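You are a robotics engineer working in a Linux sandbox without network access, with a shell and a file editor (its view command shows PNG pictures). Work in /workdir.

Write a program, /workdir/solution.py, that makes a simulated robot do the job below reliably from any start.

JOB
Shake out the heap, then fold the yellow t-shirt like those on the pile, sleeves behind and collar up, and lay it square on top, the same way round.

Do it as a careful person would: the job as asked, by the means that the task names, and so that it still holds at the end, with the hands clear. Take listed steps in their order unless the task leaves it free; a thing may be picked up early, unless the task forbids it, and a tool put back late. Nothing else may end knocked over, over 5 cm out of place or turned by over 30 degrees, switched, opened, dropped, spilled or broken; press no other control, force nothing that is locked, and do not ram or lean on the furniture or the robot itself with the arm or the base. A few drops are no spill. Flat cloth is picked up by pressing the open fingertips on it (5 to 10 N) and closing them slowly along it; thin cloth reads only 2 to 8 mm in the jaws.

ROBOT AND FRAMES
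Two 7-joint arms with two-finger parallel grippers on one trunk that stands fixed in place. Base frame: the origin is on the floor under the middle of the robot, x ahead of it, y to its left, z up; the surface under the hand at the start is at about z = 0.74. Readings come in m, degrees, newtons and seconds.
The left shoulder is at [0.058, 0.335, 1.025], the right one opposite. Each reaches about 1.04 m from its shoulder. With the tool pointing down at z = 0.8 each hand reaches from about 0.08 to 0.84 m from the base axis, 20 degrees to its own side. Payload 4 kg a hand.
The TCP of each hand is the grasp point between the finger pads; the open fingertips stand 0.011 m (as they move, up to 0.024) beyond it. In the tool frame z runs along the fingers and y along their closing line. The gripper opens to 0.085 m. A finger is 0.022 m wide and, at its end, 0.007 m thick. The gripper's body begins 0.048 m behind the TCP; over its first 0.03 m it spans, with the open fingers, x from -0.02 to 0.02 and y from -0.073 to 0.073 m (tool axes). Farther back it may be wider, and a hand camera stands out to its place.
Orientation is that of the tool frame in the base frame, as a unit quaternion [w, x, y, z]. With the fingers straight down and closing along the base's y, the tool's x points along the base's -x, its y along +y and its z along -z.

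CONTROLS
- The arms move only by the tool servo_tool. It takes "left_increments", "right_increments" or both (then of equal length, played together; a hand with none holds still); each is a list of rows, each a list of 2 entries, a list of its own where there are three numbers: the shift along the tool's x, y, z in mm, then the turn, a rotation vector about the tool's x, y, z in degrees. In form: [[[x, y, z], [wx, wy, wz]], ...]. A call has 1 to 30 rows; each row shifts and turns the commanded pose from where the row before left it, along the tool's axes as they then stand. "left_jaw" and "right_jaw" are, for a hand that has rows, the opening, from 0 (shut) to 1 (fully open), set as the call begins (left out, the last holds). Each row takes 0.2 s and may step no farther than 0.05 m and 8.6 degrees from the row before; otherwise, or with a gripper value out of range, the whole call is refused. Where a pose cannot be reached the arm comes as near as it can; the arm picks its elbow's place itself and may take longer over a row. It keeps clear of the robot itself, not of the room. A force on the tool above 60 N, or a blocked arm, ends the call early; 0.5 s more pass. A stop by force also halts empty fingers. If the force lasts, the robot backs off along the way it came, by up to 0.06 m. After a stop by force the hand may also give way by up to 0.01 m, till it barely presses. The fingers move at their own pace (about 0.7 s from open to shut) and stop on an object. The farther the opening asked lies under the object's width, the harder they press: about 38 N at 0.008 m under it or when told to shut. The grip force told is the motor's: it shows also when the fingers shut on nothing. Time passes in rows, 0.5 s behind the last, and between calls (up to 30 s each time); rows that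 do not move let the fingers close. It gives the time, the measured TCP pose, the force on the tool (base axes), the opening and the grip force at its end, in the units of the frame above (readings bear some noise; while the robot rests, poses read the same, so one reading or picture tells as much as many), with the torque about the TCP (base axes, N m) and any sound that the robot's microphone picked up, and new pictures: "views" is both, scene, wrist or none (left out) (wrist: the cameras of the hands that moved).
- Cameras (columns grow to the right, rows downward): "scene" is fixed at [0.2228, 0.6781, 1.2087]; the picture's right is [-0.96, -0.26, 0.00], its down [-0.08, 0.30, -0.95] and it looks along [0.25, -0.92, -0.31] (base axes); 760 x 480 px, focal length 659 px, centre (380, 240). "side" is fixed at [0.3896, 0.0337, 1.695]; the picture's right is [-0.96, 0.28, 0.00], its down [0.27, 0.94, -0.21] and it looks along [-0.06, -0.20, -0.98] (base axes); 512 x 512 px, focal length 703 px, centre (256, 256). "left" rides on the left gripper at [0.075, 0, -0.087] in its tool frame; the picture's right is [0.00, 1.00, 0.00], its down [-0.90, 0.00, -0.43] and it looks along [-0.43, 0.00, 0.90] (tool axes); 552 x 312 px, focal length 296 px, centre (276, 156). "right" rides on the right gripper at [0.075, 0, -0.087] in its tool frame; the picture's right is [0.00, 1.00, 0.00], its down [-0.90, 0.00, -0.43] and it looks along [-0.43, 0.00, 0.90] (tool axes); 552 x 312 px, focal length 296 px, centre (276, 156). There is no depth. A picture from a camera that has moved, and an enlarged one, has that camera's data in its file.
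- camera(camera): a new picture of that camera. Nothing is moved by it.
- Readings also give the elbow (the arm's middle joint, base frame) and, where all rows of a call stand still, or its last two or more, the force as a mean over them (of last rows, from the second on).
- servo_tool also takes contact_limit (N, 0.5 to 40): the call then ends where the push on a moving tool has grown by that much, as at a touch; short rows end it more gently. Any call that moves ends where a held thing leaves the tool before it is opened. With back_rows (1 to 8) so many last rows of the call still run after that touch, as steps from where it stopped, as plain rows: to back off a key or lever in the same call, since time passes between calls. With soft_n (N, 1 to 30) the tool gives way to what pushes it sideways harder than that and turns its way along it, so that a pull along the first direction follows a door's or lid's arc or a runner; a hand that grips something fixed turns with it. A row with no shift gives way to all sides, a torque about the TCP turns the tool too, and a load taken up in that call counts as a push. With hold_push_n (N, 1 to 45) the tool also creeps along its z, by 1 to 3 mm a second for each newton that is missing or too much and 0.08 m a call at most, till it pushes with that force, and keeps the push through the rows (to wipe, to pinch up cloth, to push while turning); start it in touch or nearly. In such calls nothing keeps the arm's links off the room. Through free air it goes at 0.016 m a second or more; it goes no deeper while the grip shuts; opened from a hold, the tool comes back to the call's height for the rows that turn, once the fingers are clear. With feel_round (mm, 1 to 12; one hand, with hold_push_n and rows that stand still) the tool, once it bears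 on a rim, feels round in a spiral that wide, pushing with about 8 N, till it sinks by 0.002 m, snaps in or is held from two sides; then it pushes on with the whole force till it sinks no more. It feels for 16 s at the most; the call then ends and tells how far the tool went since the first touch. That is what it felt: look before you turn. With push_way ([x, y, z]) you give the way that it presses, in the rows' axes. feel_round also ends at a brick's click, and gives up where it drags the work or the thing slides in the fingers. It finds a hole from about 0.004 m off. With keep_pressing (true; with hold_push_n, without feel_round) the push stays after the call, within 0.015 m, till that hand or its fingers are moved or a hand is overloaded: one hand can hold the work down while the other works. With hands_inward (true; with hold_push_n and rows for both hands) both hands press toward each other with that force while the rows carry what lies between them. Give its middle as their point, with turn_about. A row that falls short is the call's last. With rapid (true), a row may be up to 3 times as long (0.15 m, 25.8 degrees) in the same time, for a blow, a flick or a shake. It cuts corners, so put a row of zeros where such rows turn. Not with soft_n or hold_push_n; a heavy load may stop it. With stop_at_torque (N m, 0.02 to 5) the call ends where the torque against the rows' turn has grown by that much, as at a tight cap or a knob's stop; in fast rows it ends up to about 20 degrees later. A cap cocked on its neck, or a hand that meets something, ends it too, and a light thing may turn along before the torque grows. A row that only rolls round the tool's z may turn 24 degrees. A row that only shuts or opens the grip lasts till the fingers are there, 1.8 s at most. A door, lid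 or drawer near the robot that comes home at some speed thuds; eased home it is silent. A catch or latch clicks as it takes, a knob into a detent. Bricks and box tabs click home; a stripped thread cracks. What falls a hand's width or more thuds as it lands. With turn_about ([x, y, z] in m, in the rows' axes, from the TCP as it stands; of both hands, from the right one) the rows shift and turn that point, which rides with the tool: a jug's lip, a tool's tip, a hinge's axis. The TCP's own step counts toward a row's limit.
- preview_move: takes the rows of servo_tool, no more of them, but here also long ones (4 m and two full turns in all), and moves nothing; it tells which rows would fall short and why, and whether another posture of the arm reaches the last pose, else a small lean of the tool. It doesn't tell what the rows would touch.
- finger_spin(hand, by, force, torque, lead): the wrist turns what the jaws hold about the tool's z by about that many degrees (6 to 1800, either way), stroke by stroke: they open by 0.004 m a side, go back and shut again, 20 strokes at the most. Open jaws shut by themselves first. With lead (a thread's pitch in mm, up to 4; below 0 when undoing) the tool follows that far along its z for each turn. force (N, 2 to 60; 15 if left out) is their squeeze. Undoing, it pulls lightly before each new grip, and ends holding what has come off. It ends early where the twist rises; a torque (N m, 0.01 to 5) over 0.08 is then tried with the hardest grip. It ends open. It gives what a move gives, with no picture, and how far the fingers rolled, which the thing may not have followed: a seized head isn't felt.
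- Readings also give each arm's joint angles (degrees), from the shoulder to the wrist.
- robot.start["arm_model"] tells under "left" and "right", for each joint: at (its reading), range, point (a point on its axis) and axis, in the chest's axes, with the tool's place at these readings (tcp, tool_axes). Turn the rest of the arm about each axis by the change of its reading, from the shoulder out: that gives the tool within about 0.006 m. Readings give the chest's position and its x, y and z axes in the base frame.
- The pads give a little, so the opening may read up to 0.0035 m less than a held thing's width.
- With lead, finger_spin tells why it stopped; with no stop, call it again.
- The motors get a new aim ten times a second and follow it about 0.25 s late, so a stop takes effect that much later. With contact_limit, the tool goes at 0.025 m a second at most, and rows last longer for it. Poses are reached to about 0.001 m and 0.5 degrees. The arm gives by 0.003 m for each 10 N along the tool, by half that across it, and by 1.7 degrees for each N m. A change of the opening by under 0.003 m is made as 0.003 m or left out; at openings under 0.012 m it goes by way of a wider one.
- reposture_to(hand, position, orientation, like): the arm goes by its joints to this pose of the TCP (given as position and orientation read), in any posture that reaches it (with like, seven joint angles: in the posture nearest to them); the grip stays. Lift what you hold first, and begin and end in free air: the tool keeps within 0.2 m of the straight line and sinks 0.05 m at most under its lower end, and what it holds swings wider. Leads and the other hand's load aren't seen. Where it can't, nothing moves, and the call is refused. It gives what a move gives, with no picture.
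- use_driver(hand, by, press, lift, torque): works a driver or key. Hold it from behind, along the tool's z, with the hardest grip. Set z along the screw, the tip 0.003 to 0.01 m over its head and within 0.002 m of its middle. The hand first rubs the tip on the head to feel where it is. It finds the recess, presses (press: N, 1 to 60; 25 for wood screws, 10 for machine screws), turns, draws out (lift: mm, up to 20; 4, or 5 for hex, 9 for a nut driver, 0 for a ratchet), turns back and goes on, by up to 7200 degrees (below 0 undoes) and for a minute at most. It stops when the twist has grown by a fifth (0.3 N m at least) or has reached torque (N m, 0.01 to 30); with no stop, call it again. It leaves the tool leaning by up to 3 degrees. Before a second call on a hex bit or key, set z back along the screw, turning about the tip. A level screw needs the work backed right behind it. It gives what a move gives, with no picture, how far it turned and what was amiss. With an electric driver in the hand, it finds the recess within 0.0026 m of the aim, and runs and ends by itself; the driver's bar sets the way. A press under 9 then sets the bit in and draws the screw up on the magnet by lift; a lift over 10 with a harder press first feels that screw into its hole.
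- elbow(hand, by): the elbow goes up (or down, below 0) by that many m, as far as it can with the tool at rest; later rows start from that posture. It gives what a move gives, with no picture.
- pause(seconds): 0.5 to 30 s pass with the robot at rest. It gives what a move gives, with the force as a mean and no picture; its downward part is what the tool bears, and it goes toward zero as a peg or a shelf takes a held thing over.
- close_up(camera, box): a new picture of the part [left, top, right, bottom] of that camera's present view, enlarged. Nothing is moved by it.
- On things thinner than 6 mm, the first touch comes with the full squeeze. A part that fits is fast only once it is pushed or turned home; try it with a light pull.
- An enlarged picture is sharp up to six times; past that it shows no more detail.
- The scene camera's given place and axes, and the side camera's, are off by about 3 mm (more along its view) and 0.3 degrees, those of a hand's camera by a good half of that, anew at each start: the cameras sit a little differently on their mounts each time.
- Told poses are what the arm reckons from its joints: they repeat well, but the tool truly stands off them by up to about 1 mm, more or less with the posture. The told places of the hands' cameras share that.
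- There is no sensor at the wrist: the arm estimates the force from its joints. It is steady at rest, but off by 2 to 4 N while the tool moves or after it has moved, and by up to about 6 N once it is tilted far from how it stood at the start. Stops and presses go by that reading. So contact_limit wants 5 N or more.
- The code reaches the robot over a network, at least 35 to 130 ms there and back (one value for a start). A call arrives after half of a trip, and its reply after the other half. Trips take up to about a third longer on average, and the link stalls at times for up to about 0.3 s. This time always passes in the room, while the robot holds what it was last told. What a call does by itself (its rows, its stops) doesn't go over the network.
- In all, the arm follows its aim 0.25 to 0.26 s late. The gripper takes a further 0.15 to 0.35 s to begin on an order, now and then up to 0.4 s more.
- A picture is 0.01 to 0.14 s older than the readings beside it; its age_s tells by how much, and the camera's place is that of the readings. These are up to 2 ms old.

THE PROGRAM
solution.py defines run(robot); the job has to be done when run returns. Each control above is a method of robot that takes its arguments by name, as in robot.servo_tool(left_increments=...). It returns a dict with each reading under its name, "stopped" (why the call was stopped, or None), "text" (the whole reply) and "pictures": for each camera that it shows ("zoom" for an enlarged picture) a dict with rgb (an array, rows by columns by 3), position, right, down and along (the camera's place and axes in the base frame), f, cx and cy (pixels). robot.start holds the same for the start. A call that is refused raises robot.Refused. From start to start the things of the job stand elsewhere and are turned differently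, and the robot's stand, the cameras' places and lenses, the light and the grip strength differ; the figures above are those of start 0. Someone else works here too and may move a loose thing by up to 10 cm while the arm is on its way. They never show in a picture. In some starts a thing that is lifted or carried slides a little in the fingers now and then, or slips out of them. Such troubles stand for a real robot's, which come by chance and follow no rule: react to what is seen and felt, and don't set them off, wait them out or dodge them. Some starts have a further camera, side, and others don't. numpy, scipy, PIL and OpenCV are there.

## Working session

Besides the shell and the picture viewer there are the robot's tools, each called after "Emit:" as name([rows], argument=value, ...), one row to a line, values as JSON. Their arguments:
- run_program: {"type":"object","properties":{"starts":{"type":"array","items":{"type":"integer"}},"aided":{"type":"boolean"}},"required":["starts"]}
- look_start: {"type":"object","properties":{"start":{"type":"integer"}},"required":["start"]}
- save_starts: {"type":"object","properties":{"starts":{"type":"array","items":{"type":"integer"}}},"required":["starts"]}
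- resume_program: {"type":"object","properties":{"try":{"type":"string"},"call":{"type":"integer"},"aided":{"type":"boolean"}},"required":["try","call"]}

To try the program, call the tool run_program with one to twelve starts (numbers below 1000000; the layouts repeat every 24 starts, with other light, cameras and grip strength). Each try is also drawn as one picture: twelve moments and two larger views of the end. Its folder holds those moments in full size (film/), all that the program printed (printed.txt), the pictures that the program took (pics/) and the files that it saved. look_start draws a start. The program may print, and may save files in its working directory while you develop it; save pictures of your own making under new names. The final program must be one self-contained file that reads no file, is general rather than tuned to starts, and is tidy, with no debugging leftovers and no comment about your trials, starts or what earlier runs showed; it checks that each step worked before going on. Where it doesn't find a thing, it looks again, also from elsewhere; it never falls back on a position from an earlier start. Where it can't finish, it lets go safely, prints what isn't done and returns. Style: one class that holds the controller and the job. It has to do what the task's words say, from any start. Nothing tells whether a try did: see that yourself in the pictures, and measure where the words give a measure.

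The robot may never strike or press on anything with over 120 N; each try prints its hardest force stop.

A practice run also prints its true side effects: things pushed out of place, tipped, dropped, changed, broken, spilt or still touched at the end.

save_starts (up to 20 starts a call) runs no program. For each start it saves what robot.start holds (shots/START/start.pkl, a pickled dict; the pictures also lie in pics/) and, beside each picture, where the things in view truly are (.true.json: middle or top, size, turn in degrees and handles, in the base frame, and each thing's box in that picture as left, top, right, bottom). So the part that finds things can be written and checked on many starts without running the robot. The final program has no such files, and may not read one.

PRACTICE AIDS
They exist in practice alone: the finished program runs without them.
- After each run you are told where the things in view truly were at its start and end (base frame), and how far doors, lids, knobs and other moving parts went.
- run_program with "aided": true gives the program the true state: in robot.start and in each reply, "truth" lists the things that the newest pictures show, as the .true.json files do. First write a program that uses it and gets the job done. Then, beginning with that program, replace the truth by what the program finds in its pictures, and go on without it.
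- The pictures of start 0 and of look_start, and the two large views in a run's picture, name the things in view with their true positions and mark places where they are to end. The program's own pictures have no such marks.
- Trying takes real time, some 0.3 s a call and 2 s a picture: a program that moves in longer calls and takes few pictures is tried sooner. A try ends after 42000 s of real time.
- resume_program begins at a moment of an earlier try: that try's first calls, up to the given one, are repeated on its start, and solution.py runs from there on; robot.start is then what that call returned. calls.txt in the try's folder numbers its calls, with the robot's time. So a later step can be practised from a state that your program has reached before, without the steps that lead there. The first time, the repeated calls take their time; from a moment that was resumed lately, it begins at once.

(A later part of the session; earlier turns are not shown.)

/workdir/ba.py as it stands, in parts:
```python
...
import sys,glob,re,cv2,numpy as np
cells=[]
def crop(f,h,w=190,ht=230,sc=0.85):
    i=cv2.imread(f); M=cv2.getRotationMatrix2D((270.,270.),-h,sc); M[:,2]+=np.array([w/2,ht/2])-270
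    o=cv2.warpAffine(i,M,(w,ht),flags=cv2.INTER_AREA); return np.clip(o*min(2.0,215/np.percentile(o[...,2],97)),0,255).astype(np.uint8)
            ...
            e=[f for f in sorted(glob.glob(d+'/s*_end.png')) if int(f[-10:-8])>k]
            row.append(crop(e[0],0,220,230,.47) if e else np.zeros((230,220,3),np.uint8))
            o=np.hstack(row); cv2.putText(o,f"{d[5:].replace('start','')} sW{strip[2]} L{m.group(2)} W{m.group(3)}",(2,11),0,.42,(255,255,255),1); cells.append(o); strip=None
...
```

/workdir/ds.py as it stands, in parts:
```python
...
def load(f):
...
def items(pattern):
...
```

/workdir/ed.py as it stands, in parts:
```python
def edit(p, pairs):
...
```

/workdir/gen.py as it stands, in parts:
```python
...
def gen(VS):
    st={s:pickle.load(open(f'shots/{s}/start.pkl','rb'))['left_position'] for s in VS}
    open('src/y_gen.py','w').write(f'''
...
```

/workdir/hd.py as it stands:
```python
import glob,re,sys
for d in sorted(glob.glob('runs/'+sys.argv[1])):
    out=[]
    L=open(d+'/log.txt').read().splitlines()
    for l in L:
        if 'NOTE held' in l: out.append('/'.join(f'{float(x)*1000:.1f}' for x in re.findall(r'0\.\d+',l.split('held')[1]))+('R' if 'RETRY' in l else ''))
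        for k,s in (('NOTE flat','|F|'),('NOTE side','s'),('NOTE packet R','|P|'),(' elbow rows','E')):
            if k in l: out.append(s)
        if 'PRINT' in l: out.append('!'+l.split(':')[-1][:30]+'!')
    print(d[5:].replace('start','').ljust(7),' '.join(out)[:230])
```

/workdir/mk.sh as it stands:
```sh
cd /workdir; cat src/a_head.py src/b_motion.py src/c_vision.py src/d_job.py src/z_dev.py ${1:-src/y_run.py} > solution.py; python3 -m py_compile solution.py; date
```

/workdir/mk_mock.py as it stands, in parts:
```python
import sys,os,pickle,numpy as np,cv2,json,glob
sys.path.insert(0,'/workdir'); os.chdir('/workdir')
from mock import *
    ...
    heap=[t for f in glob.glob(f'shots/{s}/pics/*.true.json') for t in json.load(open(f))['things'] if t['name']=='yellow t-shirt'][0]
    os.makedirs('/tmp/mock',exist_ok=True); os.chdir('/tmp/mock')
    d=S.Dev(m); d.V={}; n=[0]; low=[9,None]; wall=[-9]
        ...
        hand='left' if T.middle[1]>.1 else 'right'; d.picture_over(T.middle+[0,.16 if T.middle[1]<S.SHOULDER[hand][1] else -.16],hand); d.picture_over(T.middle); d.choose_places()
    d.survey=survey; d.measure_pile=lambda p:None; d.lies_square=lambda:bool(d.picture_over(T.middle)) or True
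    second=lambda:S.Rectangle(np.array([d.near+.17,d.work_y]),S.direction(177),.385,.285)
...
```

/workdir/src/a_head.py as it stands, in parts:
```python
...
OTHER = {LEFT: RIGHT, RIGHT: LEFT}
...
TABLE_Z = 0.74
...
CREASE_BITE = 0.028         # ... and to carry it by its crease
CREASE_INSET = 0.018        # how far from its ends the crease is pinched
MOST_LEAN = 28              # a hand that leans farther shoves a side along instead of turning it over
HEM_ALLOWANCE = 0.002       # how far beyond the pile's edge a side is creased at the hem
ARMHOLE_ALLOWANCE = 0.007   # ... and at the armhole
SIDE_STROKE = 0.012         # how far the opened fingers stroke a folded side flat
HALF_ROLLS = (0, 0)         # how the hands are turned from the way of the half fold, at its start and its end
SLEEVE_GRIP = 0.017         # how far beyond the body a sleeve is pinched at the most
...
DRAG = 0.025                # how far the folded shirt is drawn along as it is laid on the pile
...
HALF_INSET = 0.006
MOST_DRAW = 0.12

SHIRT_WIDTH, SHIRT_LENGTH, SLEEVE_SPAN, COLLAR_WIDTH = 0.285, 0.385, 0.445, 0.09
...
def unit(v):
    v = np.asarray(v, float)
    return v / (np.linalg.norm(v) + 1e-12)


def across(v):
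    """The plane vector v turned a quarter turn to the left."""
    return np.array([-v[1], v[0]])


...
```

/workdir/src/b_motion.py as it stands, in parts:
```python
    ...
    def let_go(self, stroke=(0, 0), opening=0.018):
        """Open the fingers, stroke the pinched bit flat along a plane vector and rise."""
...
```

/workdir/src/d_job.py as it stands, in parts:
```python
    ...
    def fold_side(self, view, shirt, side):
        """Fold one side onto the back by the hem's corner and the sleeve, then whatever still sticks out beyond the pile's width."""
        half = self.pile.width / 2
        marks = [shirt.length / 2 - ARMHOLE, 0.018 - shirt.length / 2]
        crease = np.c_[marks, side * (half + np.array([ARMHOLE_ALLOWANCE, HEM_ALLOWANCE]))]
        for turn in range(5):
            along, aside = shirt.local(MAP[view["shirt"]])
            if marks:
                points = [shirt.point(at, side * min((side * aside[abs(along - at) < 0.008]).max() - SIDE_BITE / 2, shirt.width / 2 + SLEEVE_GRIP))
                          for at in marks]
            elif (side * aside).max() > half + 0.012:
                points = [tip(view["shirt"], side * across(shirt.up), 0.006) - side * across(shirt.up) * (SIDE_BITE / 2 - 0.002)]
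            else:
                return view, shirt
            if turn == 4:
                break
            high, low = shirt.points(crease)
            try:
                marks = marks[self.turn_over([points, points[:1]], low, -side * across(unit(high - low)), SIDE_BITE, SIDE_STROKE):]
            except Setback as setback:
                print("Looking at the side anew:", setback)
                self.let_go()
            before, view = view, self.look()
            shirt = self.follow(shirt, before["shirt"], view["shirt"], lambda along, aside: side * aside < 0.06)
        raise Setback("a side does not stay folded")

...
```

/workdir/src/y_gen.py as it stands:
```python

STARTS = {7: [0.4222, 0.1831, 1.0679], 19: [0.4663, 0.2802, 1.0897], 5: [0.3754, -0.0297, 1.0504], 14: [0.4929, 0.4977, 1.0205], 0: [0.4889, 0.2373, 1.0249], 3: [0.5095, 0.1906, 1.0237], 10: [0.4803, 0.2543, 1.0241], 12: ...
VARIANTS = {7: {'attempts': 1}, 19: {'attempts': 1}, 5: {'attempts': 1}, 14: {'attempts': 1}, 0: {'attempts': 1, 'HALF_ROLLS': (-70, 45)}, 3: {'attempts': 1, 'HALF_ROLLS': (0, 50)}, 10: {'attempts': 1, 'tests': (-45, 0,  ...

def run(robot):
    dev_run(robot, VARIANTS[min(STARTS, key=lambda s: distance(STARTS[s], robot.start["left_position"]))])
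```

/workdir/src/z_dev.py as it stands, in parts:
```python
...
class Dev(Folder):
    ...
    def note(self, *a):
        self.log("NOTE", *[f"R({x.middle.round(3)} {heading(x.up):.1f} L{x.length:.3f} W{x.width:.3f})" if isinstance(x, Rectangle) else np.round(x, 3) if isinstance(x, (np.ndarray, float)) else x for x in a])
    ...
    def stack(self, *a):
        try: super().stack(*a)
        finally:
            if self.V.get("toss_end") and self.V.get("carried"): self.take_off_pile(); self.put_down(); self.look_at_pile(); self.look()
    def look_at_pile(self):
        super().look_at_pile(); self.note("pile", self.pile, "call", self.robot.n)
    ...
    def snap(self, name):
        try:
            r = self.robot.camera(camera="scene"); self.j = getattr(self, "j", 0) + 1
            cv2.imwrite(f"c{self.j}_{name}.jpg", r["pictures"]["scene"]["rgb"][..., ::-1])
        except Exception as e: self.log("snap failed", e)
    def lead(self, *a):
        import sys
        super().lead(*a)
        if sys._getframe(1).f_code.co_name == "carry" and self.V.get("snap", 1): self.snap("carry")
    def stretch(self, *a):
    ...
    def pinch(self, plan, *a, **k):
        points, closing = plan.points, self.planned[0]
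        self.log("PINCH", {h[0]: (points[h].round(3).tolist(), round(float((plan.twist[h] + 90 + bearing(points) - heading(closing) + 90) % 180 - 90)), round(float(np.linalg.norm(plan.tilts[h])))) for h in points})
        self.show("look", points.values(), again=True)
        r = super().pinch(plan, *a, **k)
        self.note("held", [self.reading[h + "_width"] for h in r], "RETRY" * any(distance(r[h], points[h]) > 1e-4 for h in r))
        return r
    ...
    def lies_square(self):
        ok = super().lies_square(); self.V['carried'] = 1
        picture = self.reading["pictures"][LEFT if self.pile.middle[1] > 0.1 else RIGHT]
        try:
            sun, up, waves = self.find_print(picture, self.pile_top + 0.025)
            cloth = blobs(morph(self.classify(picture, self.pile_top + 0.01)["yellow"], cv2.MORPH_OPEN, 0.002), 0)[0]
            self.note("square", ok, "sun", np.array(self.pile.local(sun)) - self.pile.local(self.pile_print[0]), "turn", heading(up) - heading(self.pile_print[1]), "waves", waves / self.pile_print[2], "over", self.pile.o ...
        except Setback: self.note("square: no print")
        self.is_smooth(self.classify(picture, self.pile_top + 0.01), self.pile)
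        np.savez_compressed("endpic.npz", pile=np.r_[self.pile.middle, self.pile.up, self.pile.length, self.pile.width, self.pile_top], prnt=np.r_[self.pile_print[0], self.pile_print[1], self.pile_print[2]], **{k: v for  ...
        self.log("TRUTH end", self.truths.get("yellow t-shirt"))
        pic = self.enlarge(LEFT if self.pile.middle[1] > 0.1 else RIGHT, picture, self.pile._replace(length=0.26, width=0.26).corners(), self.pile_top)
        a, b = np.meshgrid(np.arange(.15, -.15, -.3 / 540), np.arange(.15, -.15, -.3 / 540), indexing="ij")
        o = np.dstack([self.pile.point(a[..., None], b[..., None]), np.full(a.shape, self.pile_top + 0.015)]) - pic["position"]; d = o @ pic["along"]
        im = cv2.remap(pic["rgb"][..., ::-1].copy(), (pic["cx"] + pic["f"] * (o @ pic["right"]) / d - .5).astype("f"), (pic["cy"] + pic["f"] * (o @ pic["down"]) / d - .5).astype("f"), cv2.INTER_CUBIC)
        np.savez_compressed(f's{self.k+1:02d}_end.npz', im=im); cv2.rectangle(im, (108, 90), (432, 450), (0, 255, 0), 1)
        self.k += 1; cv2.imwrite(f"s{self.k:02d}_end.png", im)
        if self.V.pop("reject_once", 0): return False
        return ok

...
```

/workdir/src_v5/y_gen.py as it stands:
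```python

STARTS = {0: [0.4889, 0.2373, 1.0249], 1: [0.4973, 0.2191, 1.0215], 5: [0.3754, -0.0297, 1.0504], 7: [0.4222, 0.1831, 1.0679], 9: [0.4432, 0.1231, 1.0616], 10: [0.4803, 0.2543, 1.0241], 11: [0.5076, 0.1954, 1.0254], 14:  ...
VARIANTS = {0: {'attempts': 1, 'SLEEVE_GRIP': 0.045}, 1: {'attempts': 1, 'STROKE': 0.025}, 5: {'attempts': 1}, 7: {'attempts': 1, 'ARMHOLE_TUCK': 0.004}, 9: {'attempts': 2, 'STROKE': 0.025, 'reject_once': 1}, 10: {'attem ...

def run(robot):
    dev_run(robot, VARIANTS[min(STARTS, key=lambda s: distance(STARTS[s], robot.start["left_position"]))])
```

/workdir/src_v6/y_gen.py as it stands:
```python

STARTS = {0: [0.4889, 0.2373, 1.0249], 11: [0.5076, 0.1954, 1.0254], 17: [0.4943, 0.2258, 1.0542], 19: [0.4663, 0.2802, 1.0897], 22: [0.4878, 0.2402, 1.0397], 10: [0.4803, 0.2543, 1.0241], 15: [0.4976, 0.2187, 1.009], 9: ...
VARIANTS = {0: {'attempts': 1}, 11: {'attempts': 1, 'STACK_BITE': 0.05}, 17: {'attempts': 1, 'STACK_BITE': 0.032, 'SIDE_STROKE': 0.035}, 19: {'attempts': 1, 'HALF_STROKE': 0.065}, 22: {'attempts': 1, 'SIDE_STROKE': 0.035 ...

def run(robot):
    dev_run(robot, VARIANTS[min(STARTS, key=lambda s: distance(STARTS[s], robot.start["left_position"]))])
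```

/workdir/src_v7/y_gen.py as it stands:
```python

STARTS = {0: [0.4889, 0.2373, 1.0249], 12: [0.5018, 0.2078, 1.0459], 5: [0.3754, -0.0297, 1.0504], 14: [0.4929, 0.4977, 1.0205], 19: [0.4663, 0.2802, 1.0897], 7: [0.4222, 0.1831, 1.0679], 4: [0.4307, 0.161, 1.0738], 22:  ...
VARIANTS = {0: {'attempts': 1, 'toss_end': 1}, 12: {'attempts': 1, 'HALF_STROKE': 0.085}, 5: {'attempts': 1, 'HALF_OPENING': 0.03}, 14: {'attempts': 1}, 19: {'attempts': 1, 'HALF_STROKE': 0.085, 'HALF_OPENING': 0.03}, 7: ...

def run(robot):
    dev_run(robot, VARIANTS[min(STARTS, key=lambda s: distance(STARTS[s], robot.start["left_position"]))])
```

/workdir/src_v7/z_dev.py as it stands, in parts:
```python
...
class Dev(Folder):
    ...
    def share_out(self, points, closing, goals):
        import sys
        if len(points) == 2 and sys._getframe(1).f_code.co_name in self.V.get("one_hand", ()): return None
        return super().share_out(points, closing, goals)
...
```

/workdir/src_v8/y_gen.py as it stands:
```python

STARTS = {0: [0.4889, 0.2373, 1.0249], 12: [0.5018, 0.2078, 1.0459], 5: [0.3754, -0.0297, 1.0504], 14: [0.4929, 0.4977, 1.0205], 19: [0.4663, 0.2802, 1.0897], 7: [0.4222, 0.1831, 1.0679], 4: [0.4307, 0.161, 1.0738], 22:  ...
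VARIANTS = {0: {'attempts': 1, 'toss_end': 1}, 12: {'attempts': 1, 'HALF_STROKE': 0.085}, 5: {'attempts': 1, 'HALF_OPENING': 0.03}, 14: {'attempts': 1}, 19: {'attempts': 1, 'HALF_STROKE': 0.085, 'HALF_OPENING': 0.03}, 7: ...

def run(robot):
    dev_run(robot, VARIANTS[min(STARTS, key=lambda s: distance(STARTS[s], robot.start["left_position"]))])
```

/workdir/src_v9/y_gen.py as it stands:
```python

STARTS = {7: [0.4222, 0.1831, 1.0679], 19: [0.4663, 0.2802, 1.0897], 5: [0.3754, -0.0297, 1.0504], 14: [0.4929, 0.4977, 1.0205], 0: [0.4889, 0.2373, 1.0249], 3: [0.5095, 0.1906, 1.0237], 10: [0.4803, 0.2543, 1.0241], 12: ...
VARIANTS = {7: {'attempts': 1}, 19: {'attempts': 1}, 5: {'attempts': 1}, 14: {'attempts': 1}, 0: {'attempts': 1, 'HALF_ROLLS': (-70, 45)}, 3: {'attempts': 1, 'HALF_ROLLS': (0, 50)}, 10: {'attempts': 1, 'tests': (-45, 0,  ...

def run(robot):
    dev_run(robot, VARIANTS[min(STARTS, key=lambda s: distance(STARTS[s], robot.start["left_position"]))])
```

```bash
cd /workdir && cat > e18b.py <<'E'
from ed import edit
edit('src/a_head.py',[("HEM_ALLOWANCE = 0.002 ","HEM_ALLOWANCE = -0.006"),("ARMHOLE_ALLOWANCE = 0.007","ARMHOLE_ALLOWANCE = 0.009"),("MOST_DRAW = 0.12","MOST_DRAW = 0.12\nCREASE_SHIFT = 0.0")])
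edit('src/d_job.py',[("side * (half + np.array([ARMHOLE_ALLOWANCE, HEM_ALLOWANCE]))]","side * (half + np.array([ARMHOLE_ALLOWANCE, HEM_ALLOWANCE])) - CREASE_SHIFT]")])
edit('src/z_dev.py',[
("""        try: super().stack(*a)
        finally:
""","""        try: super().stack(*a)
        finally:
            for how in self.V.get("relay", ()) if self.V.get("carried") else (): self.relay(*how); self.lies_square()
"""),
("    def look_at_pile(self):","""    extra = 0
    def stations(self, points, *a, **k):
        r = super().stations(points, *a, **k)
        return {h: (p, y, t + self.extra * unit(points[OTHER[h]] - points[h])) for h, (p, y, t) in r.items()} if self.extra else r
    def carry(self, packet):
        self.packet = packet; super().carry(packet)
    def relay(self, bias, splay):
        self.note("relay", bias, splay); packet = self.packet._replace(middle=self.pile.middle, up=self.pile.up)
        along, level = (CREASE_BITE - packet.length) / 2, self.pile_top - TABLE_Z
        grips = packet.points(np.array([(along, side * (packet.width / 2 - CREASE_INSET)) for side in (1, -1)]))
        plan = self.share_out(grips, packet.up, grips)
        if not plan: return self.note("no relay plan")
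        points = self.pinch(plan, CREASE_BITE, packet.middle, level + 0.012)
        def over(short, aside=0): return {h: p + short * packet.up + aside * across(packet.up) for h, p in points.items()}
        hang = packet.length / 2 - along
        self.lead([(over(0.02), level + 0.08), (over(hang - 0.02), level + hang + 0.03)])
        self.extra = splay
        self.lead([(over(hang + DRAG, bias), level + hang + 0.045)]); self.snap("hang")
        self.lead([(over(hang + DRAG, bias), level + hang + 0.01), (over(0.03), level + 0.055)], 0.025); self.extra = 0
        self.lead([(over(0), level + 0.032), (over(0), level + 0.018)], 0.025)
        self.let_go(opening=0.024)
    def look_at_pile(self):"""),
('np.savez_compressed("endpic.npz"','np.savez_compressed(f"endpic{self.k+1}.npz"'),
('''sys._getframe(1).f_code.co_name == "carry" and self.V.get("snap", 1)''','''sys._getframe(1).f_code.co_name == "carry" and self.V.get("snap", 0)'''),
])
from gen import gen
D={0:(0,0,0,0),3:(1,0,0,1),4:(0,1,0,2),7:(1,1,0,0),9:(0,0,1,1),10:(1,0,1,2),12:(0,1,1,0),15:(1,1,1,1),19:(1,0,1,0),22:(1,0,0,2),5:(1,0,0,1),14:(1,0,1,2)}
V={s:dict(attempts=1,SLEEVE_GRIP=(.017,.042)[a],HALF_ROLLS=((0,0),(0,40))[b],CREASE_SHIFT=(0,.007)[c],relay=[((0,0),(.02,0),(0,14))[d]]) for s,(a,b,c,d) in D.items()}
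gen(V); import pickle; pickle.dump(V,open('/tmp/V.pkl','wb'))
E
python3 e18b.py; sed -i 's/d.lies_square=lambda:bool(d.picture_over(T.middle)) or True/d.lies_square=lambda:bool(d.picture_over(T.middle)) or d.V.update(carried=1) or True/' mk_mock.py; sed 's#/tmp/mock#/tmp/mock2#g' mk_mock.py > mk_mock2.py; sh mk.sh
cat > mv.py <<'E'
import pickle,subprocess,os
V=pickle.load(open('/tmp/V.pkl','rb')); it=list(V.items())
for a,b in zip(it[::2],it[1::2]):
    ps=[subprocess.Popen(['sh',f,str(s)],env=dict(os.environ,V=repr(v)),cwd='/workdir') for f,(s,v) in (('mk_run.sh',a),('mk_run2.sh',b))]
    [p.wait() for p in ps]
E
python3 mv.py
```

```text
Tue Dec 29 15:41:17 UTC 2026
0 ok 139 -135 9 gap 0.02 (1, 'right') wall -0.017 2 0:0/0:0 0:0/0:0 0:0/0:0 0:0/0:0 0:0/0:0 0:0/0:0 0:0/0:0 BY None draw 0.02 0 
3 ok 140 -135 5 gap 0.024 (5, 'right') wall -0.047 1 0:0/0:0 0:0/0:0 0:0/0:12 0:0/0:0 0:0/0:0 0:0/0:0 0:9/0:0 BY None draw 0.12 0 
4 ok 138 -145 4 gap 0.012 (1, 'right') wall -0.034 3 0:0/0:0 0:3/0:0 0:0/0:21 0:0/0:0 0:0/0:0 0:0/0:0 0:0/0:0 BY None draw 0.12 0 
7 ok 139 -145 4 gap 0.018 (1, 'right') wall -0.032 3 0:0/0:0 0:9/0:0 0:0/0:18 0:3/0:0 0:0/0:0 0:0/0:0 0:0/0:0 BY None draw 0.12 0 
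9 ok 137 -135 12 gap 0.032 (1, 'right') wall -0.016 3 0:0/0:0 0:0/0:0 0:0/0:18 0:0/0:0 0:0/0:0 0:0/0:0 0:18/0:0 BY None draw 0.12 0 
10 ok 138 -135 7 gap 0.032 (1, 'right') wall -0.017 6 0:0/0:0 0:0/0:0 0:0/0:0 0:0/0:0 0:0/0:0 0:0/0:0 0:0/0:0 BY None draw 0.1 0 
15 ok 138 -135 5 gap 0.032 (1, 'right') wall -0.035 6 0:0/0:0 0:0/0:0 0:0/0:0 0:0/0:0 0:0/0:0 0:0/0:0 0:0/0:0 BY None draw 0.1 0 
12 ok 138 -135 7 gap 0.02 (1, 'right') wall -0.038 2 0:0/0:0 0:0/0:0 0:0/0:0 0:0/0:0 0:0/0:0 0:0/0:0 0:0/0:0 BY None draw 0.08 0 
22 ok 138 -135 12 gap 0.021 (1, 'right') wall -0.016 3 0:0/0:0 0:0/0:0 0:0/0:18 0:0/0:0 0:0/0:0 0:0/0:0 0:15/0:0 BY None draw 0.12 0 
19 ok 140 -145 4 gap 0.032 (1, 'right') wall -0.032 3 0:0/-10:9 0:6/0:0 0:0/0:18 0:3/0:0 0:0/0:0 0:0/0:0 0:0/0:0 BY None draw 0.12 0 
14 ok 164 160 4 gap 0.005 (2, 'right') wall -0.041 2 0:0/-60:45 30:45/0:6 0:0 0:6 0:0 0:21 0:18/0:0 0:0/0:21 0:0/0:0 BY None draw 0.12 2 
5 ok 141 145 12 gap 0.015 (1, 'right') wall -0.038 4 0:12/0:0 0:0/0:0 0:0/0:0 0:0/10:24 0:0/0:0 0:0/0:0 0:45/0:0 BY None draw 0.12 0 
```

```bash
cd /workdir && sh mk.sh src/y_gen.py
```

```text
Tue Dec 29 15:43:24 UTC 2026
```

Emit:
run_program(starts=[0,3,4,5,7,9,10,12,14,15,19,22], aided=true)

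```text
start 0: the program ran to its end; ended at 249 s after 106 calls; force stops 0; side effects: none; picture: runs/018_start0/film.png
truly, at the start (base frame, m): yellow t-shirt middle [0.451, -0.044, 0.774], its own corners (two of the hem, then the upper outer ends) [[0.349, -0.066, 0.742], [0.444, -0.076, 0.741], [0.528, -0.104, 0.743], [0.415, 0.053, 0.741]], the middle of its top edge [0.549, -0.001, 0.751], 23% lying open; folded yellow t-shirt middle [0.44, -0.271, 0.778], turned -115.0 degrees; folded yellow t-shirt middle [0.439, -0.27, 0.758], turned -116.0 degrees; pile board middle [0.444, -0.271, 0.744], turned -116.0 degrees
truly, at the end (base frame, m): yellow t-shirt middle [0.433, -0.267, 0.8], its own corners (two of the hem, then the upper outer ends) [[0.517, -0.271, 0.798], [0.492, -0.354, 0.802], [0.47, -0.375, 0.797], [0.49, -0.233, 0.807]], the middle of its top edge [0.516, -0.299, 0.796], 30% lying open; folded yellow t-shirt middle [0.439, -0.271, 0.778], turned -115.0 degrees; folded yellow t-shirt middle [0.439, -0.27, 0.758], turned -116.0 degrees; pile board middle [0.444, -0.271, 0.744], turned -116.0 degrees
 but not neatly")
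<run_path>.GiveUp: the shirt lies on the pile, but not neatly

start 3: the program ran to its end; ended at 239 s after 104 calls; force stops 0; side effects: none; picture: runs/018_start3/film.png
truly, at the start (base frame, m): yellow t-shirt middle [0.531, 0.027, 0.774], its own corners (two of the hem, then the upper outer ends) [[0.428, 0.01, 0.742], [0.522, -0.005, 0.741], [0.604, -0.037, 0.743], [0.499, 0.125, 0.741]], the middle of its top edge [0.63, 0.065, 0.751], 23% lying open; folded yellow t-shirt middle [0.631, -0.268, 0.778], turned -111.0 degrees; folded yellow t-shirt middle [0.631, -0.268, 0.758], turned -113.0 degrees; pile board middle [0.635, -0.268, 0.744], turned -112.0 degrees
truly, at the end (base frame, m): yellow t-shirt middle [0.622, -0.267, 0.802], its own corners (two of the hem, then the upper outer ends) [[0.693, -0.29, 0.802], [0.68, -0.308, 0.801], [0.661, -0.315, 0.797], [0.655, -0.238, 0.806]], the middle of its top edge [0.706, -0.292, 0.793], 28% lying open; folded yellow t-shirt middle [0.631, -0.268, 0.778], turned -111.0 degrees; folded yellow t-shirt middle [0.631, -0.268, 0.758], turned -113.0 degrees; pile board middle [0.635, -0.268, 0.744], turned -112.0 degrees

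start 4: the program ran to its end; ended at 303 s after 126 calls; force stops 0; side effects: none; picture: runs/018_start4/film.png
truly, at the start (base frame, m): yellow t-shirt middle [0.555, 0.062, 0.774], its own corners (two of the hem, then the upper outer ends) [[0.453, 0.084, 0.742], [0.535, 0.036, 0.741], [0.601, -0.024, 0.743], [0.561, 0.166, 0.741]], the middle of its top edge [0.662, 0.062, 0.751], 23% lying open; folded yellow t-shirt middle [0.566, -0.266, 0.778], turned -95.0 degrees; folded yellow t-shirt middle [0.569, -0.263, 0.758], turned -96.0 degrees; pile board middle [0.57, -0.264, 0.744], turned -95.0 degrees
truly, at the end (base frame, m): yellow t-shirt middle [0.564, -0.275, 0.795], its own corners (two of the hem, then the upper outer ends) [[0.652, -0.263, 0.797], [0.618, -0.365, 0.75], [0.579, -0.396, 0.741], [0.601, -0.228, 0.806]], the middle of its top edge [0.665, -0.248, 0.8], 35% lying open; folded yellow t-shirt middle [0.566, -0.266, 0.778], turned -95.0 degrees; folded yellow t-shirt middle [0.569, -0.263, 0.758], turned -96.0 degrees; pile board middle [0.57, -0.264, 0.744], turned -95.0 degrees
 but not neatly")
<run_path>.GiveUp: the shirt lies on the pile, but not neatly

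start 5: the program ran to its end; ended at 249 s after 110 calls; force stops 0; side effects: none; picture: runs/018_start5/film.png
truly, at the start (base frame, m): yellow t-shirt middle [0.652, -0.287, 0.774], its own corners (two of the hem, then the upper outer ends) [[0.552, -0.317, 0.742], [0.647, -0.319, 0.741], [0.733, -0.34, 0.743], [0.607, -0.194, 0.741]], the middle of its top edge [0.745, -0.235, 0.751], 22% lying open; folded yellow t-shirt middle [0.624, -0.517, 0.778], turned -77.0 degrees; folded yellow t-shirt middle [0.626, -0.51, 0.758], turned -79.0 degrees; pile board middle [0.627, -0.515, 0.744], turned -78.0 degrees
truly, at the end (base frame, m): yellow t-shirt middle [0.615, -0.512, 0.802], its own corners (two of the hem, then the upper outer ends) [[0.682, -0.505, 0.811], [0.688, -0.544, 0.8], [0.682, -0.548, 0.8], [0.653, -0.493, 0.797]], the middle of its top edge [0.695, -0.467, 0.794], 29% lying open; folded yellow t-shirt middle [0.623, -0.518, 0.778], turned -77.0 degrees; folded yellow t-shirt middle [0.626, -0.511, 0.758], turned -79.0 degrees; pile board middle [0.627, -0.515, 0.744], turned -78.0 degrees
 but not neatly")
<run_path>.GiveUp: the shirt lies on the pile, but not neatly

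start 7: the program ran to its end; ended at 241 s after 104 calls; force stops 0; side effects: none; picture: runs/018_start7/film.png
truly, at the start (base frame, m): yellow t-shirt middle [0.578, 0.077, 0.774], its own corners (two of the hem, then the upper outer ends) [[0.476, 0.099, 0.742], [0.558, 0.051, 0.741], [0.623, -0.009, 0.743], [0.585, 0.181, 0.741]], the middle of its top edge [0.685, 0.077, 0.751], 23% lying open; folded yellow t-shirt middle [0.592, -0.201, 0.778], turned -105.0 degrees; folded yellow t-shirt middle [0.594, -0.2, 0.758], turned -106.0 degrees; pile board middle [0.596, -0.2, 0.744], turned -105.0 degrees
truly, at the end (base frame, m): yellow t-shirt middle [0.585, -0.193, 0.801], its own corners (two of the hem, then the upper outer ends) [[0.647, -0.206, 0.805], [0.638, -0.257, 0.799], [0.622, -0.252, 0.799], [0.639, -0.193, 0.797]], the middle of its top edge [0.683, -0.203, 0.79], 30% lying open; folded yellow t-shirt middle [0.592, -0.201, 0.778], turned -105.0 degrees; folded yellow t-shirt middle [0.594, -0.2, 0.758], turned -106.0 degrees; pile board middle [0.596, -0.2, 0.744], turned -105.0 degrees

start 9: the program ran to its end; ended at 207 s after 93 calls; force stops 0; side effects: none; picture: runs/018_start9/film.png
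truly, at the start (base frame, m): yellow t-shirt middle [0.501, -0.099, 0.774], its own corners (two of the hem, then the upper outer ends) [[0.398, -0.115, 0.742], [0.491, -0.131, 0.741], [0.573, -0.164, 0.743], [0.47, 0.0, 0.741]], the middle of its top edge [0.601, -0.062, 0.751], 23% lying open; folded yellow t-shirt middle [0.648, -0.341, 0.778], turned -70.0 degrees; folded yellow t-shirt middle [0.649, -0.334, 0.758], turned -71.0 degrees; pile board middle [0.651, -0.338, 0.744], turned -71.0 degrees
truly, at the end (base frame, m): yellow t-shirt middle [0.522, 0.058, 0.748], its own corners (two of the hem, then the upper outer ends) [[0.619, 0.238, 0.754], [0.649, 0.182, 0.757], [0.512, -0.065, 0.758], [0.403, 0.027, 0.759]], the middle of its top edge [0.416, -0.077, 0.742], 54% lying open
ot on the pile")
<run_path>.GiveUp: the shirt is not folded and not on the pile

start 10: the program ran to its end; ended at 272 s after 114 calls; force stops 0; side effects: none; picture: runs/018_start10/film.png
truly, at the start (base frame, m): yellow t-shirt middle [0.474, 0.029, 0.774], its own corners (two of the hem, then the upper outer ends) [[0.37, 0.036, 0.742], [0.458, 0.0, 0.741], [0.531, -0.05, 0.743], [0.465, 0.132, 0.741]], the middle of its top edge [0.58, 0.044, 0.751], 23% lying open; folded yellow t-shirt middle [0.629, -0.23, 0.778], turned -80.0 degrees; folded yellow t-shirt middle [0.632, -0.224, 0.758], turned -81.0 degrees; pile board middle [0.632, -0.228, 0.744], turned -80.0 degrees
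truly, at the end (base frame, m): yellow t-shirt middle [0.635, -0.236, 0.798], its own corners (two of the hem, then the upper outer ends) [[0.683, -0.2, 0.807], [0.691, -0.307, 0.764], [0.71, -0.31, 0.76], [0.668, -0.193, 0.804]], the middle of its top edge [0.729, -0.198, 0.785], 36% lying open; folded yellow t-shirt middle [0.629, -0.23, 0.778], turned -80.0 degrees; folded yellow t-shirt middle [0.632, -0.224, 0.758], turned -81.0 degrees; pile board middle [0.632, -0.228, 0.744], turned -80.0 degrees
 but not neatly")
<run_path>.GiveUp: the shirt lies on the pile, but not neatly

start 12: the program ran to its end; ended at 276 s after 125 calls; force stops 0; side effects: none; picture: runs/018_start12/film.png
truly, at the start (base frame, m): yellow t-shirt middle [0.544, 0.018, 0.774], its own corners (two of the hem, then the upper outer ends) [[0.441, 0.001, 0.742], [0.535, -0.014, 0.741], [0.617, -0.046, 0.743], [0.512, 0.116, 0.741]], the middle of its top edge [0.643, 0.056, 0.751], 23% lying open; folded yellow t-shirt middle [0.538, -0.252, 0.778], turned -91.0 degrees; folded yellow t-shirt middle [0.542, -0.25, 0.758], turned -93.0 degrees; pile board middle [0.542, -0.251, 0.744], turned -92.0 degrees
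truly, at the end (base frame, m): yellow t-shirt middle [0.534, -0.238, 0.795], its own corners (two of the hem, then the upper outer ends) [[0.624, -0.158, 0.752], [0.607, -0.284, 0.798], [0.579, -0.301, 0.798], [0.604, -0.117, 0.75]], the middle of its top edge [0.622, -0.247, 0.795], 32% lying open; folded yellow t-shirt middle [0.538, -0.252, 0.778], turned -91.0 degrees; folded yellow t-shirt middle [0.542, -0.25, 0.758], turned -93.0 degrees; pile board middle [0.542, -0.251, 0.744], turned -92.0 degrees
 but not neatly")
<run_path>.GiveUp: the shirt lies on the pile, but not neatly

start 14: the program ran to its end; ended at 269 s after 131 calls; force stops 0; side effects: none; picture: runs/018_start14/film.png
truly, at the start (base frame, m): yellow t-shirt middle [0.655, 0.341, 0.774], its own corners (two of the hem, then the upper outer ends) [[0.554, 0.315, 0.742], [0.648, 0.309, 0.741], [0.733, 0.284, 0.743], [0.614, 0.436, 0.741]], the middle of its top edge [0.751, 0.388, 0.751], 23% lying open; folded yellow t-shirt middle [0.659, 0.026, 0.778], turned -114.0 degrees; folded yellow t-shirt middle [0.659, 0.027, 0.758], turned -116.0 degrees
truly, at the end (base frame, m): yellow t-shirt middle [0.647, 0.037, 0.803], its own corners (two of the hem, then the upper outer ends) [[0.76, 0.028, 0.803], [0.67, -0.039, 0.798], [0.672, -0.011, 0.794], [0.675, 0.059, 0.797]], the middle of its top edge [0.714, 0.009, 0.795], 29% lying open; folded yellow t-shirt middle [0.658, 0.027, 0.778], turned -114.0 degrees; folded yellow t-shirt middle [0.658, 0.027, 0.758], turned -116.0 degrees; pile board middle [0.662, 0.027, 0.744], turned -115.0 degrees
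 but not neatly")
<run_path>.GiveUp: the shirt lies on the pile, but not neatly

start 15: the program ran to its end; ended at 312 s after 143 calls; force stops 0; side effects: none; picture: runs/018_start15/film.png
truly, at the start (base frame, m): yellow t-shirt middle [0.471, 0.064, 0.774], its own corners (two of the hem, then the upper outer ends) [[0.367, 0.06, 0.742], [0.458, 0.034, 0.741], [0.536, -0.009, 0.743], [0.452, 0.165, 0.741]], the middle of its top edge [0.575, 0.089, 0.751], 23% lying open; folded yellow t-shirt middle [0.585, -0.197, 0.778], turned -75.0 degrees; folded yellow t-shirt middle [0.587, -0.19, 0.758], turned -77.0 degrees; pile board middle [0.588, -0.195, 0.744], turned -76.0 degrees
truly, at the end (base frame, m): yellow t-shirt middle [0.581, -0.204, 0.799], its own corners (two of the hem, then the upper outer ends) [[0.659, -0.143, 0.801], [0.678, -0.276, 0.762], [0.694, -0.265, 0.778], [0.568, -0.147, 0.8]], the middle of its top edge [0.648, -0.159, 0.804], 32% lying open; folded yellow t-shirt middle [0.584, -0.198, 0.778], turned -76.0 degrees; folded yellow t-shirt middle [0.586, -0.19, 0.758], turned -77.0 degrees; pile board middle [0.588, -0.195, 0.744], turned -76.0 degrees
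 but not neatly")
<run_path>.GiveUp: the shirt lies on the pile, but not neatly

start 19: the program ran to its end; ended at 231 s after 98 calls; force stops 0; side effects: none; picture: runs/018_start19/film.png
truly, at the start (base frame, m): yellow t-shirt middle [0.64, 0.095, 0.774], its own corners (two of the hem, then the upper outer ends) [[0.537, 0.106, 0.742], [0.623, 0.067, 0.741], [0.694, 0.014, 0.743], [0.636, 0.199, 0.741]], the middle of its top edge [0.747, 0.106, 0.751], 22% lying open; folded yellow t-shirt middle [0.636, -0.222, 0.778], turned -103.0 degrees; folded yellow t-shirt middle [0.638, -0.22, 0.758], turned -105.0 degrees; pile board middle [0.64, -0.221, 0.744], turned -104.0 degrees
truly, at the end (base frame, m): yellow t-shirt middle [0.602, 0.207, 0.748], its own corners (two of the hem, then the upper outer ends) [[0.748, 0.35, 0.755], [0.77, 0.292, 0.764], [0.562, 0.08, 0.757], [0.509, 0.208, 0.761]], the middle of its top edge [0.461, 0.108, 0.742], 55% lying open
ot on the pile")
<run_path>.GiveUp: the shirt is not folded and not on the pile

start 22: the program ran to its end; ended at 266 s after 113 calls; force stops 0; side effects: none; picture: runs/018_start22/film.png
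truly, at the start (base frame, m): yellow t-shirt middle [0.604, -0.056, 0.774], its own corners (two of the hem, then the upper outer ends) [[0.5, -0.064, 0.742], [0.592, -0.087, 0.741], [0.671, -0.126, 0.743], [0.581, 0.045, 0.741]], the middle of its top edge [0.706, -0.027, 0.751], 23% lying open; folded yellow t-shirt middle [0.661, -0.295, 0.778], turned -93.0 degrees; folded yellow t-shirt middle [0.664, -0.293, 0.758], turned -94.0 degrees; pile board middle [0.664, -0.294, 0.744], turned -93.0 degrees
truly, at the end (base frame, m): yellow t-shirt middle [0.655, -0.288, 0.803], its own corners (two of the hem, then the upper outer ends) [[0.752, -0.249, 0.798], [0.693, -0.3, 0.797], [0.72, -0.33, 0.8], [0.724, -0.225, 0.802]], the middle of its top edge [0.742, -0.286, 0.79], 29% lying open; folded yellow t-shirt middle [0.66, -0.295, 0.778], turned -93.0 degrees; folded yellow t-shirt middle [0.664, -0.293, 0.758], turned -94.0 degrees; pile board middle [0.664, -0.294, 0.744], turned -93.0 degrees
 but not neatly")
<run_path>.GiveUp: the shirt lies on the pile, but not neatly
```

```bash
cd /workdir; python3 - <<'E'
import re
s=open('ba.py').read()
s=s.replace("row.append(crop(e[0],0,220,230,.47) if e else np.zeros((230,220,3),np.uint8))","row+=[crop(e[i],0,220,230,.47) if len(e)>i else np.zeros((230,220,3),np.uint8) for i in range(N)]").replace("cells=[]","cells=[]; import os; N=int(os.environ.get('N',1))").replace("cols=3;","cols=4-N;")
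open('ba.py','w').write(s)
E
N=2 python3 ba.py '018_*'; for d in runs/018_*; do echo "== $(basename $d) $(head -1 $d/log.txt | sed 's/.*variant//' | cut -c17-)"; grep -E "NOTE square|PRINT" $d/log.txt | cut -c14-150; done; python3 hd.py '018_*'
```

```text
== 018_start0  'SLEEVE_GRIP': 0.017, 'HALF_ROLLS': (0, 0), 'CREASE_SHIFT': 0, 'relay': [(0, 0)]}
 NOTE square False sun [0.004 0.011] turn 0.392 waves 1.034 over 0.04
 NOTE square True sun [-0.004  0.011] turn 0.769 waves 1.083 over 0.018
== 018_start10  'SLEEVE_GRIP': 0.042, 'HALF_ROLLS': (0, 0), 'CREASE_SHIFT': 0.007, 'relay': [(0, 14)]}
 NOTE square False sun [0.024 0.006] turn 4.081 waves 1.016 over 0.056
 NOTE square False sun [0.023 0.008] turn 3.138 waves 1.005 over 0.051
== 018_start12  'SLEEVE_GRIP': 0.017, 'HALF_ROLLS': (0, 40), 'CREASE_SHIFT': 0.007, 'relay': [(0, 0)]}
 NOTE square False sun [0.008 0.002] turn 7.646 waves 1.057 over 0.032
 NOTE square False sun [0.001 0.   ] turn 2.934 waves 1.037 over 0.04
== 018_start14  'SLEEVE_GRIP': 0.042, 'HALF_ROLLS': (0, 0), 'CREASE_SHIFT': 0.007, 'relay': [(0, 14)]}
 NOTE square False sun [0.002 0.018] turn 2.7 waves 0.937 over 0.025
 NOTE square False sun [-0.004  0.012] turn -0.008 waves 0.861 over 0.016
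== 018_start15  'SLEEVE_GRIP': 0.042, 'HALF_ROLLS': (0, 40), 'CREASE_SHIFT': 0.007, 'relay': [(0.02, 0)]}
 NOTE square False sun [0.002 0.002] turn 10.302 waves 1.022 over 0.044
 NOTE square False sun [-0.005  0.008] turn 13.484 waves 1.052 over 0.04
== 018_start19  'SLEEVE_GRIP': 0.042, 'HALF_ROLLS': (0, 0), 'CREASE_SHIFT': 0.007, 'relay': [(0, 0)]}
 PRINT Beginning anew: a side does not stay folded
== 018_start22  'SLEEVE_GRIP': 0.042, 'HALF_ROLLS': (0, 0), 'CREASE_SHIFT': 0, 'relay': [(0, 14)]}
 NOTE square False sun [0.008 0.018] turn 4.68 waves 1.077 over 0.037
 NOTE square False sun [0.004 0.014] turn 0.74 waves 1.062 over 0.021
== 018_start3  'SLEEVE_GRIP': 0.042, 'HALF_ROLLS': (0, 0), 'CREASE_SHIFT': 0, 'relay': [(0.02, 0)]}
 NOTE square True sun [0.003 0.005] turn 6.761 waves 1.044 over 0.012
 NOTE square True sun [0.002 0.005] turn 4.771 waves 0.99 over 0.017
== 018_start4  'SLEEVE_GRIP': 0.017, 'HALF_ROLLS': (0, 40), 'CREASE_SHIFT': 0, 'relay': [(0, 14)]}
 PRINT Looking at the side anew: a move was cut short
 NOTE square False sun [0.003 0.014] turn 3.983 waves 1.232 over 0.046
 NOTE square False sun [0.006 0.016] turn 4.535 waves 1.125 over 0.045
== 018_start5  'SLEEVE_GRIP': 0.042, 'HALF_ROLLS': (0, 0), 'CREASE_SHIFT': 0, 'relay': [(0.02, 0)]}
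 NOTE square False sun [0.005 0.02 ] turn 5.125 waves 1.058 over 0.018
 NOTE square False sun [-0.     0.025] turn 9.036 waves 1.055 over 0.02
== 018_start7  'SLEEVE_GRIP': 0.042, 'HALF_ROLLS': (0, 40), 'CREASE_SHIFT': 0, 'relay': [(0, 0)]}
 NOTE square True sun [0.009 0.015] turn 6.503 waves 1.003 over 0.017
 NOTE square True sun [0.009 0.017] turn 6.028 waves 0.995 over 0.02
== 018_start9  'SLEEVE_GRIP': 0.017, 'HALF_ROLLS': (0, 0), 'CREASE_SHIFT': 0.007, 'relay': [(0.02, 0)]}
 PRINT Beginning anew: a side does not stay folded
018_0   4.3/4.0 E E 3.6/3.6 |F| 4.0/3.6 s E 2.0/2.9 s 4.0/2.0 |P| E E 5.6/4.3 E 7.6/3.6
018_10  4.1/4.1 E 3.2/3.5 |F| 4.1/3.2 s 6.7/2.4 3.5 s 4.9/4.3 |P| E 5.9/3.5 E E 5.1/2.4
018_12  4.4/3.6 E E 3.6/4.0 |F| 3.6/2.3 s E 4.4/3.6 3.2 3.2 s 4.0/4.4 |P| 3.2/5.2 E E 3.6/6.8
018_14  E 4.1/1.9 2.9/2.9 |F| 3.6 2.9 s 3.1 1.9 3.1 s 3.6/2.4 |P| 6.0/3.6 6.0/3.6
018_15  3.2/2.8 E 2.4/4.0 E 3.2/3.2 E 3.2/4.0 |F| 3.2/3.2 s 2.4/2.8 2.4 s 4.0/2.0 |P| 4.8/3.2 6.0/3.6
018_19  4.0/4.5 E 4.0/2.9 |F| 4.0/3.5 s 3.2/3.5 4.8 4.0 5.1 ! a side does not stay folded!
018_22  4.0/4.0 E 4.0/2.0 |F| 3.6/3.2 2.3 s E 4.9/2.3 s E 3.6/2.0 |P| 4.9/4.3 4.3/3.6
018_3   4.5/3.5 E 3.2/3.8 |F| 4.8/3.5 s E 3.2/2.9 s 3.8/3.5 |P| E 6.1/6.7 E 6.4/4.8
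018_4   4.0/3.5 E 3.2/2.7 |F| 3.2/3.2 2.0 s E 4.7/2.7 ! a move was cut short! 3.5/2.7 s 2.7/2.7 |P| 5.5/2.7 4.5/3.2
018_5   3.2/2.7 2.7/3.6 |F| 4.0/2.3 2.3 s 3.6/2.7 s 3.6/2.3 |P| 5.7/5.3 5.3/2.7
018_7   4.4/4.0 E 2.9/3.6 |F| 3.6/3.2 s 4.4/3.6 s 4.4/3.2 |P| E 7.5/6.4 E E 6.8/5.2
018_9   4.4/3.6 E 3.6/3.9 |F| 3.6/3.9 s 2.3/2.1 3.1 2.3 3.1 ! a side does not stay folded!
```

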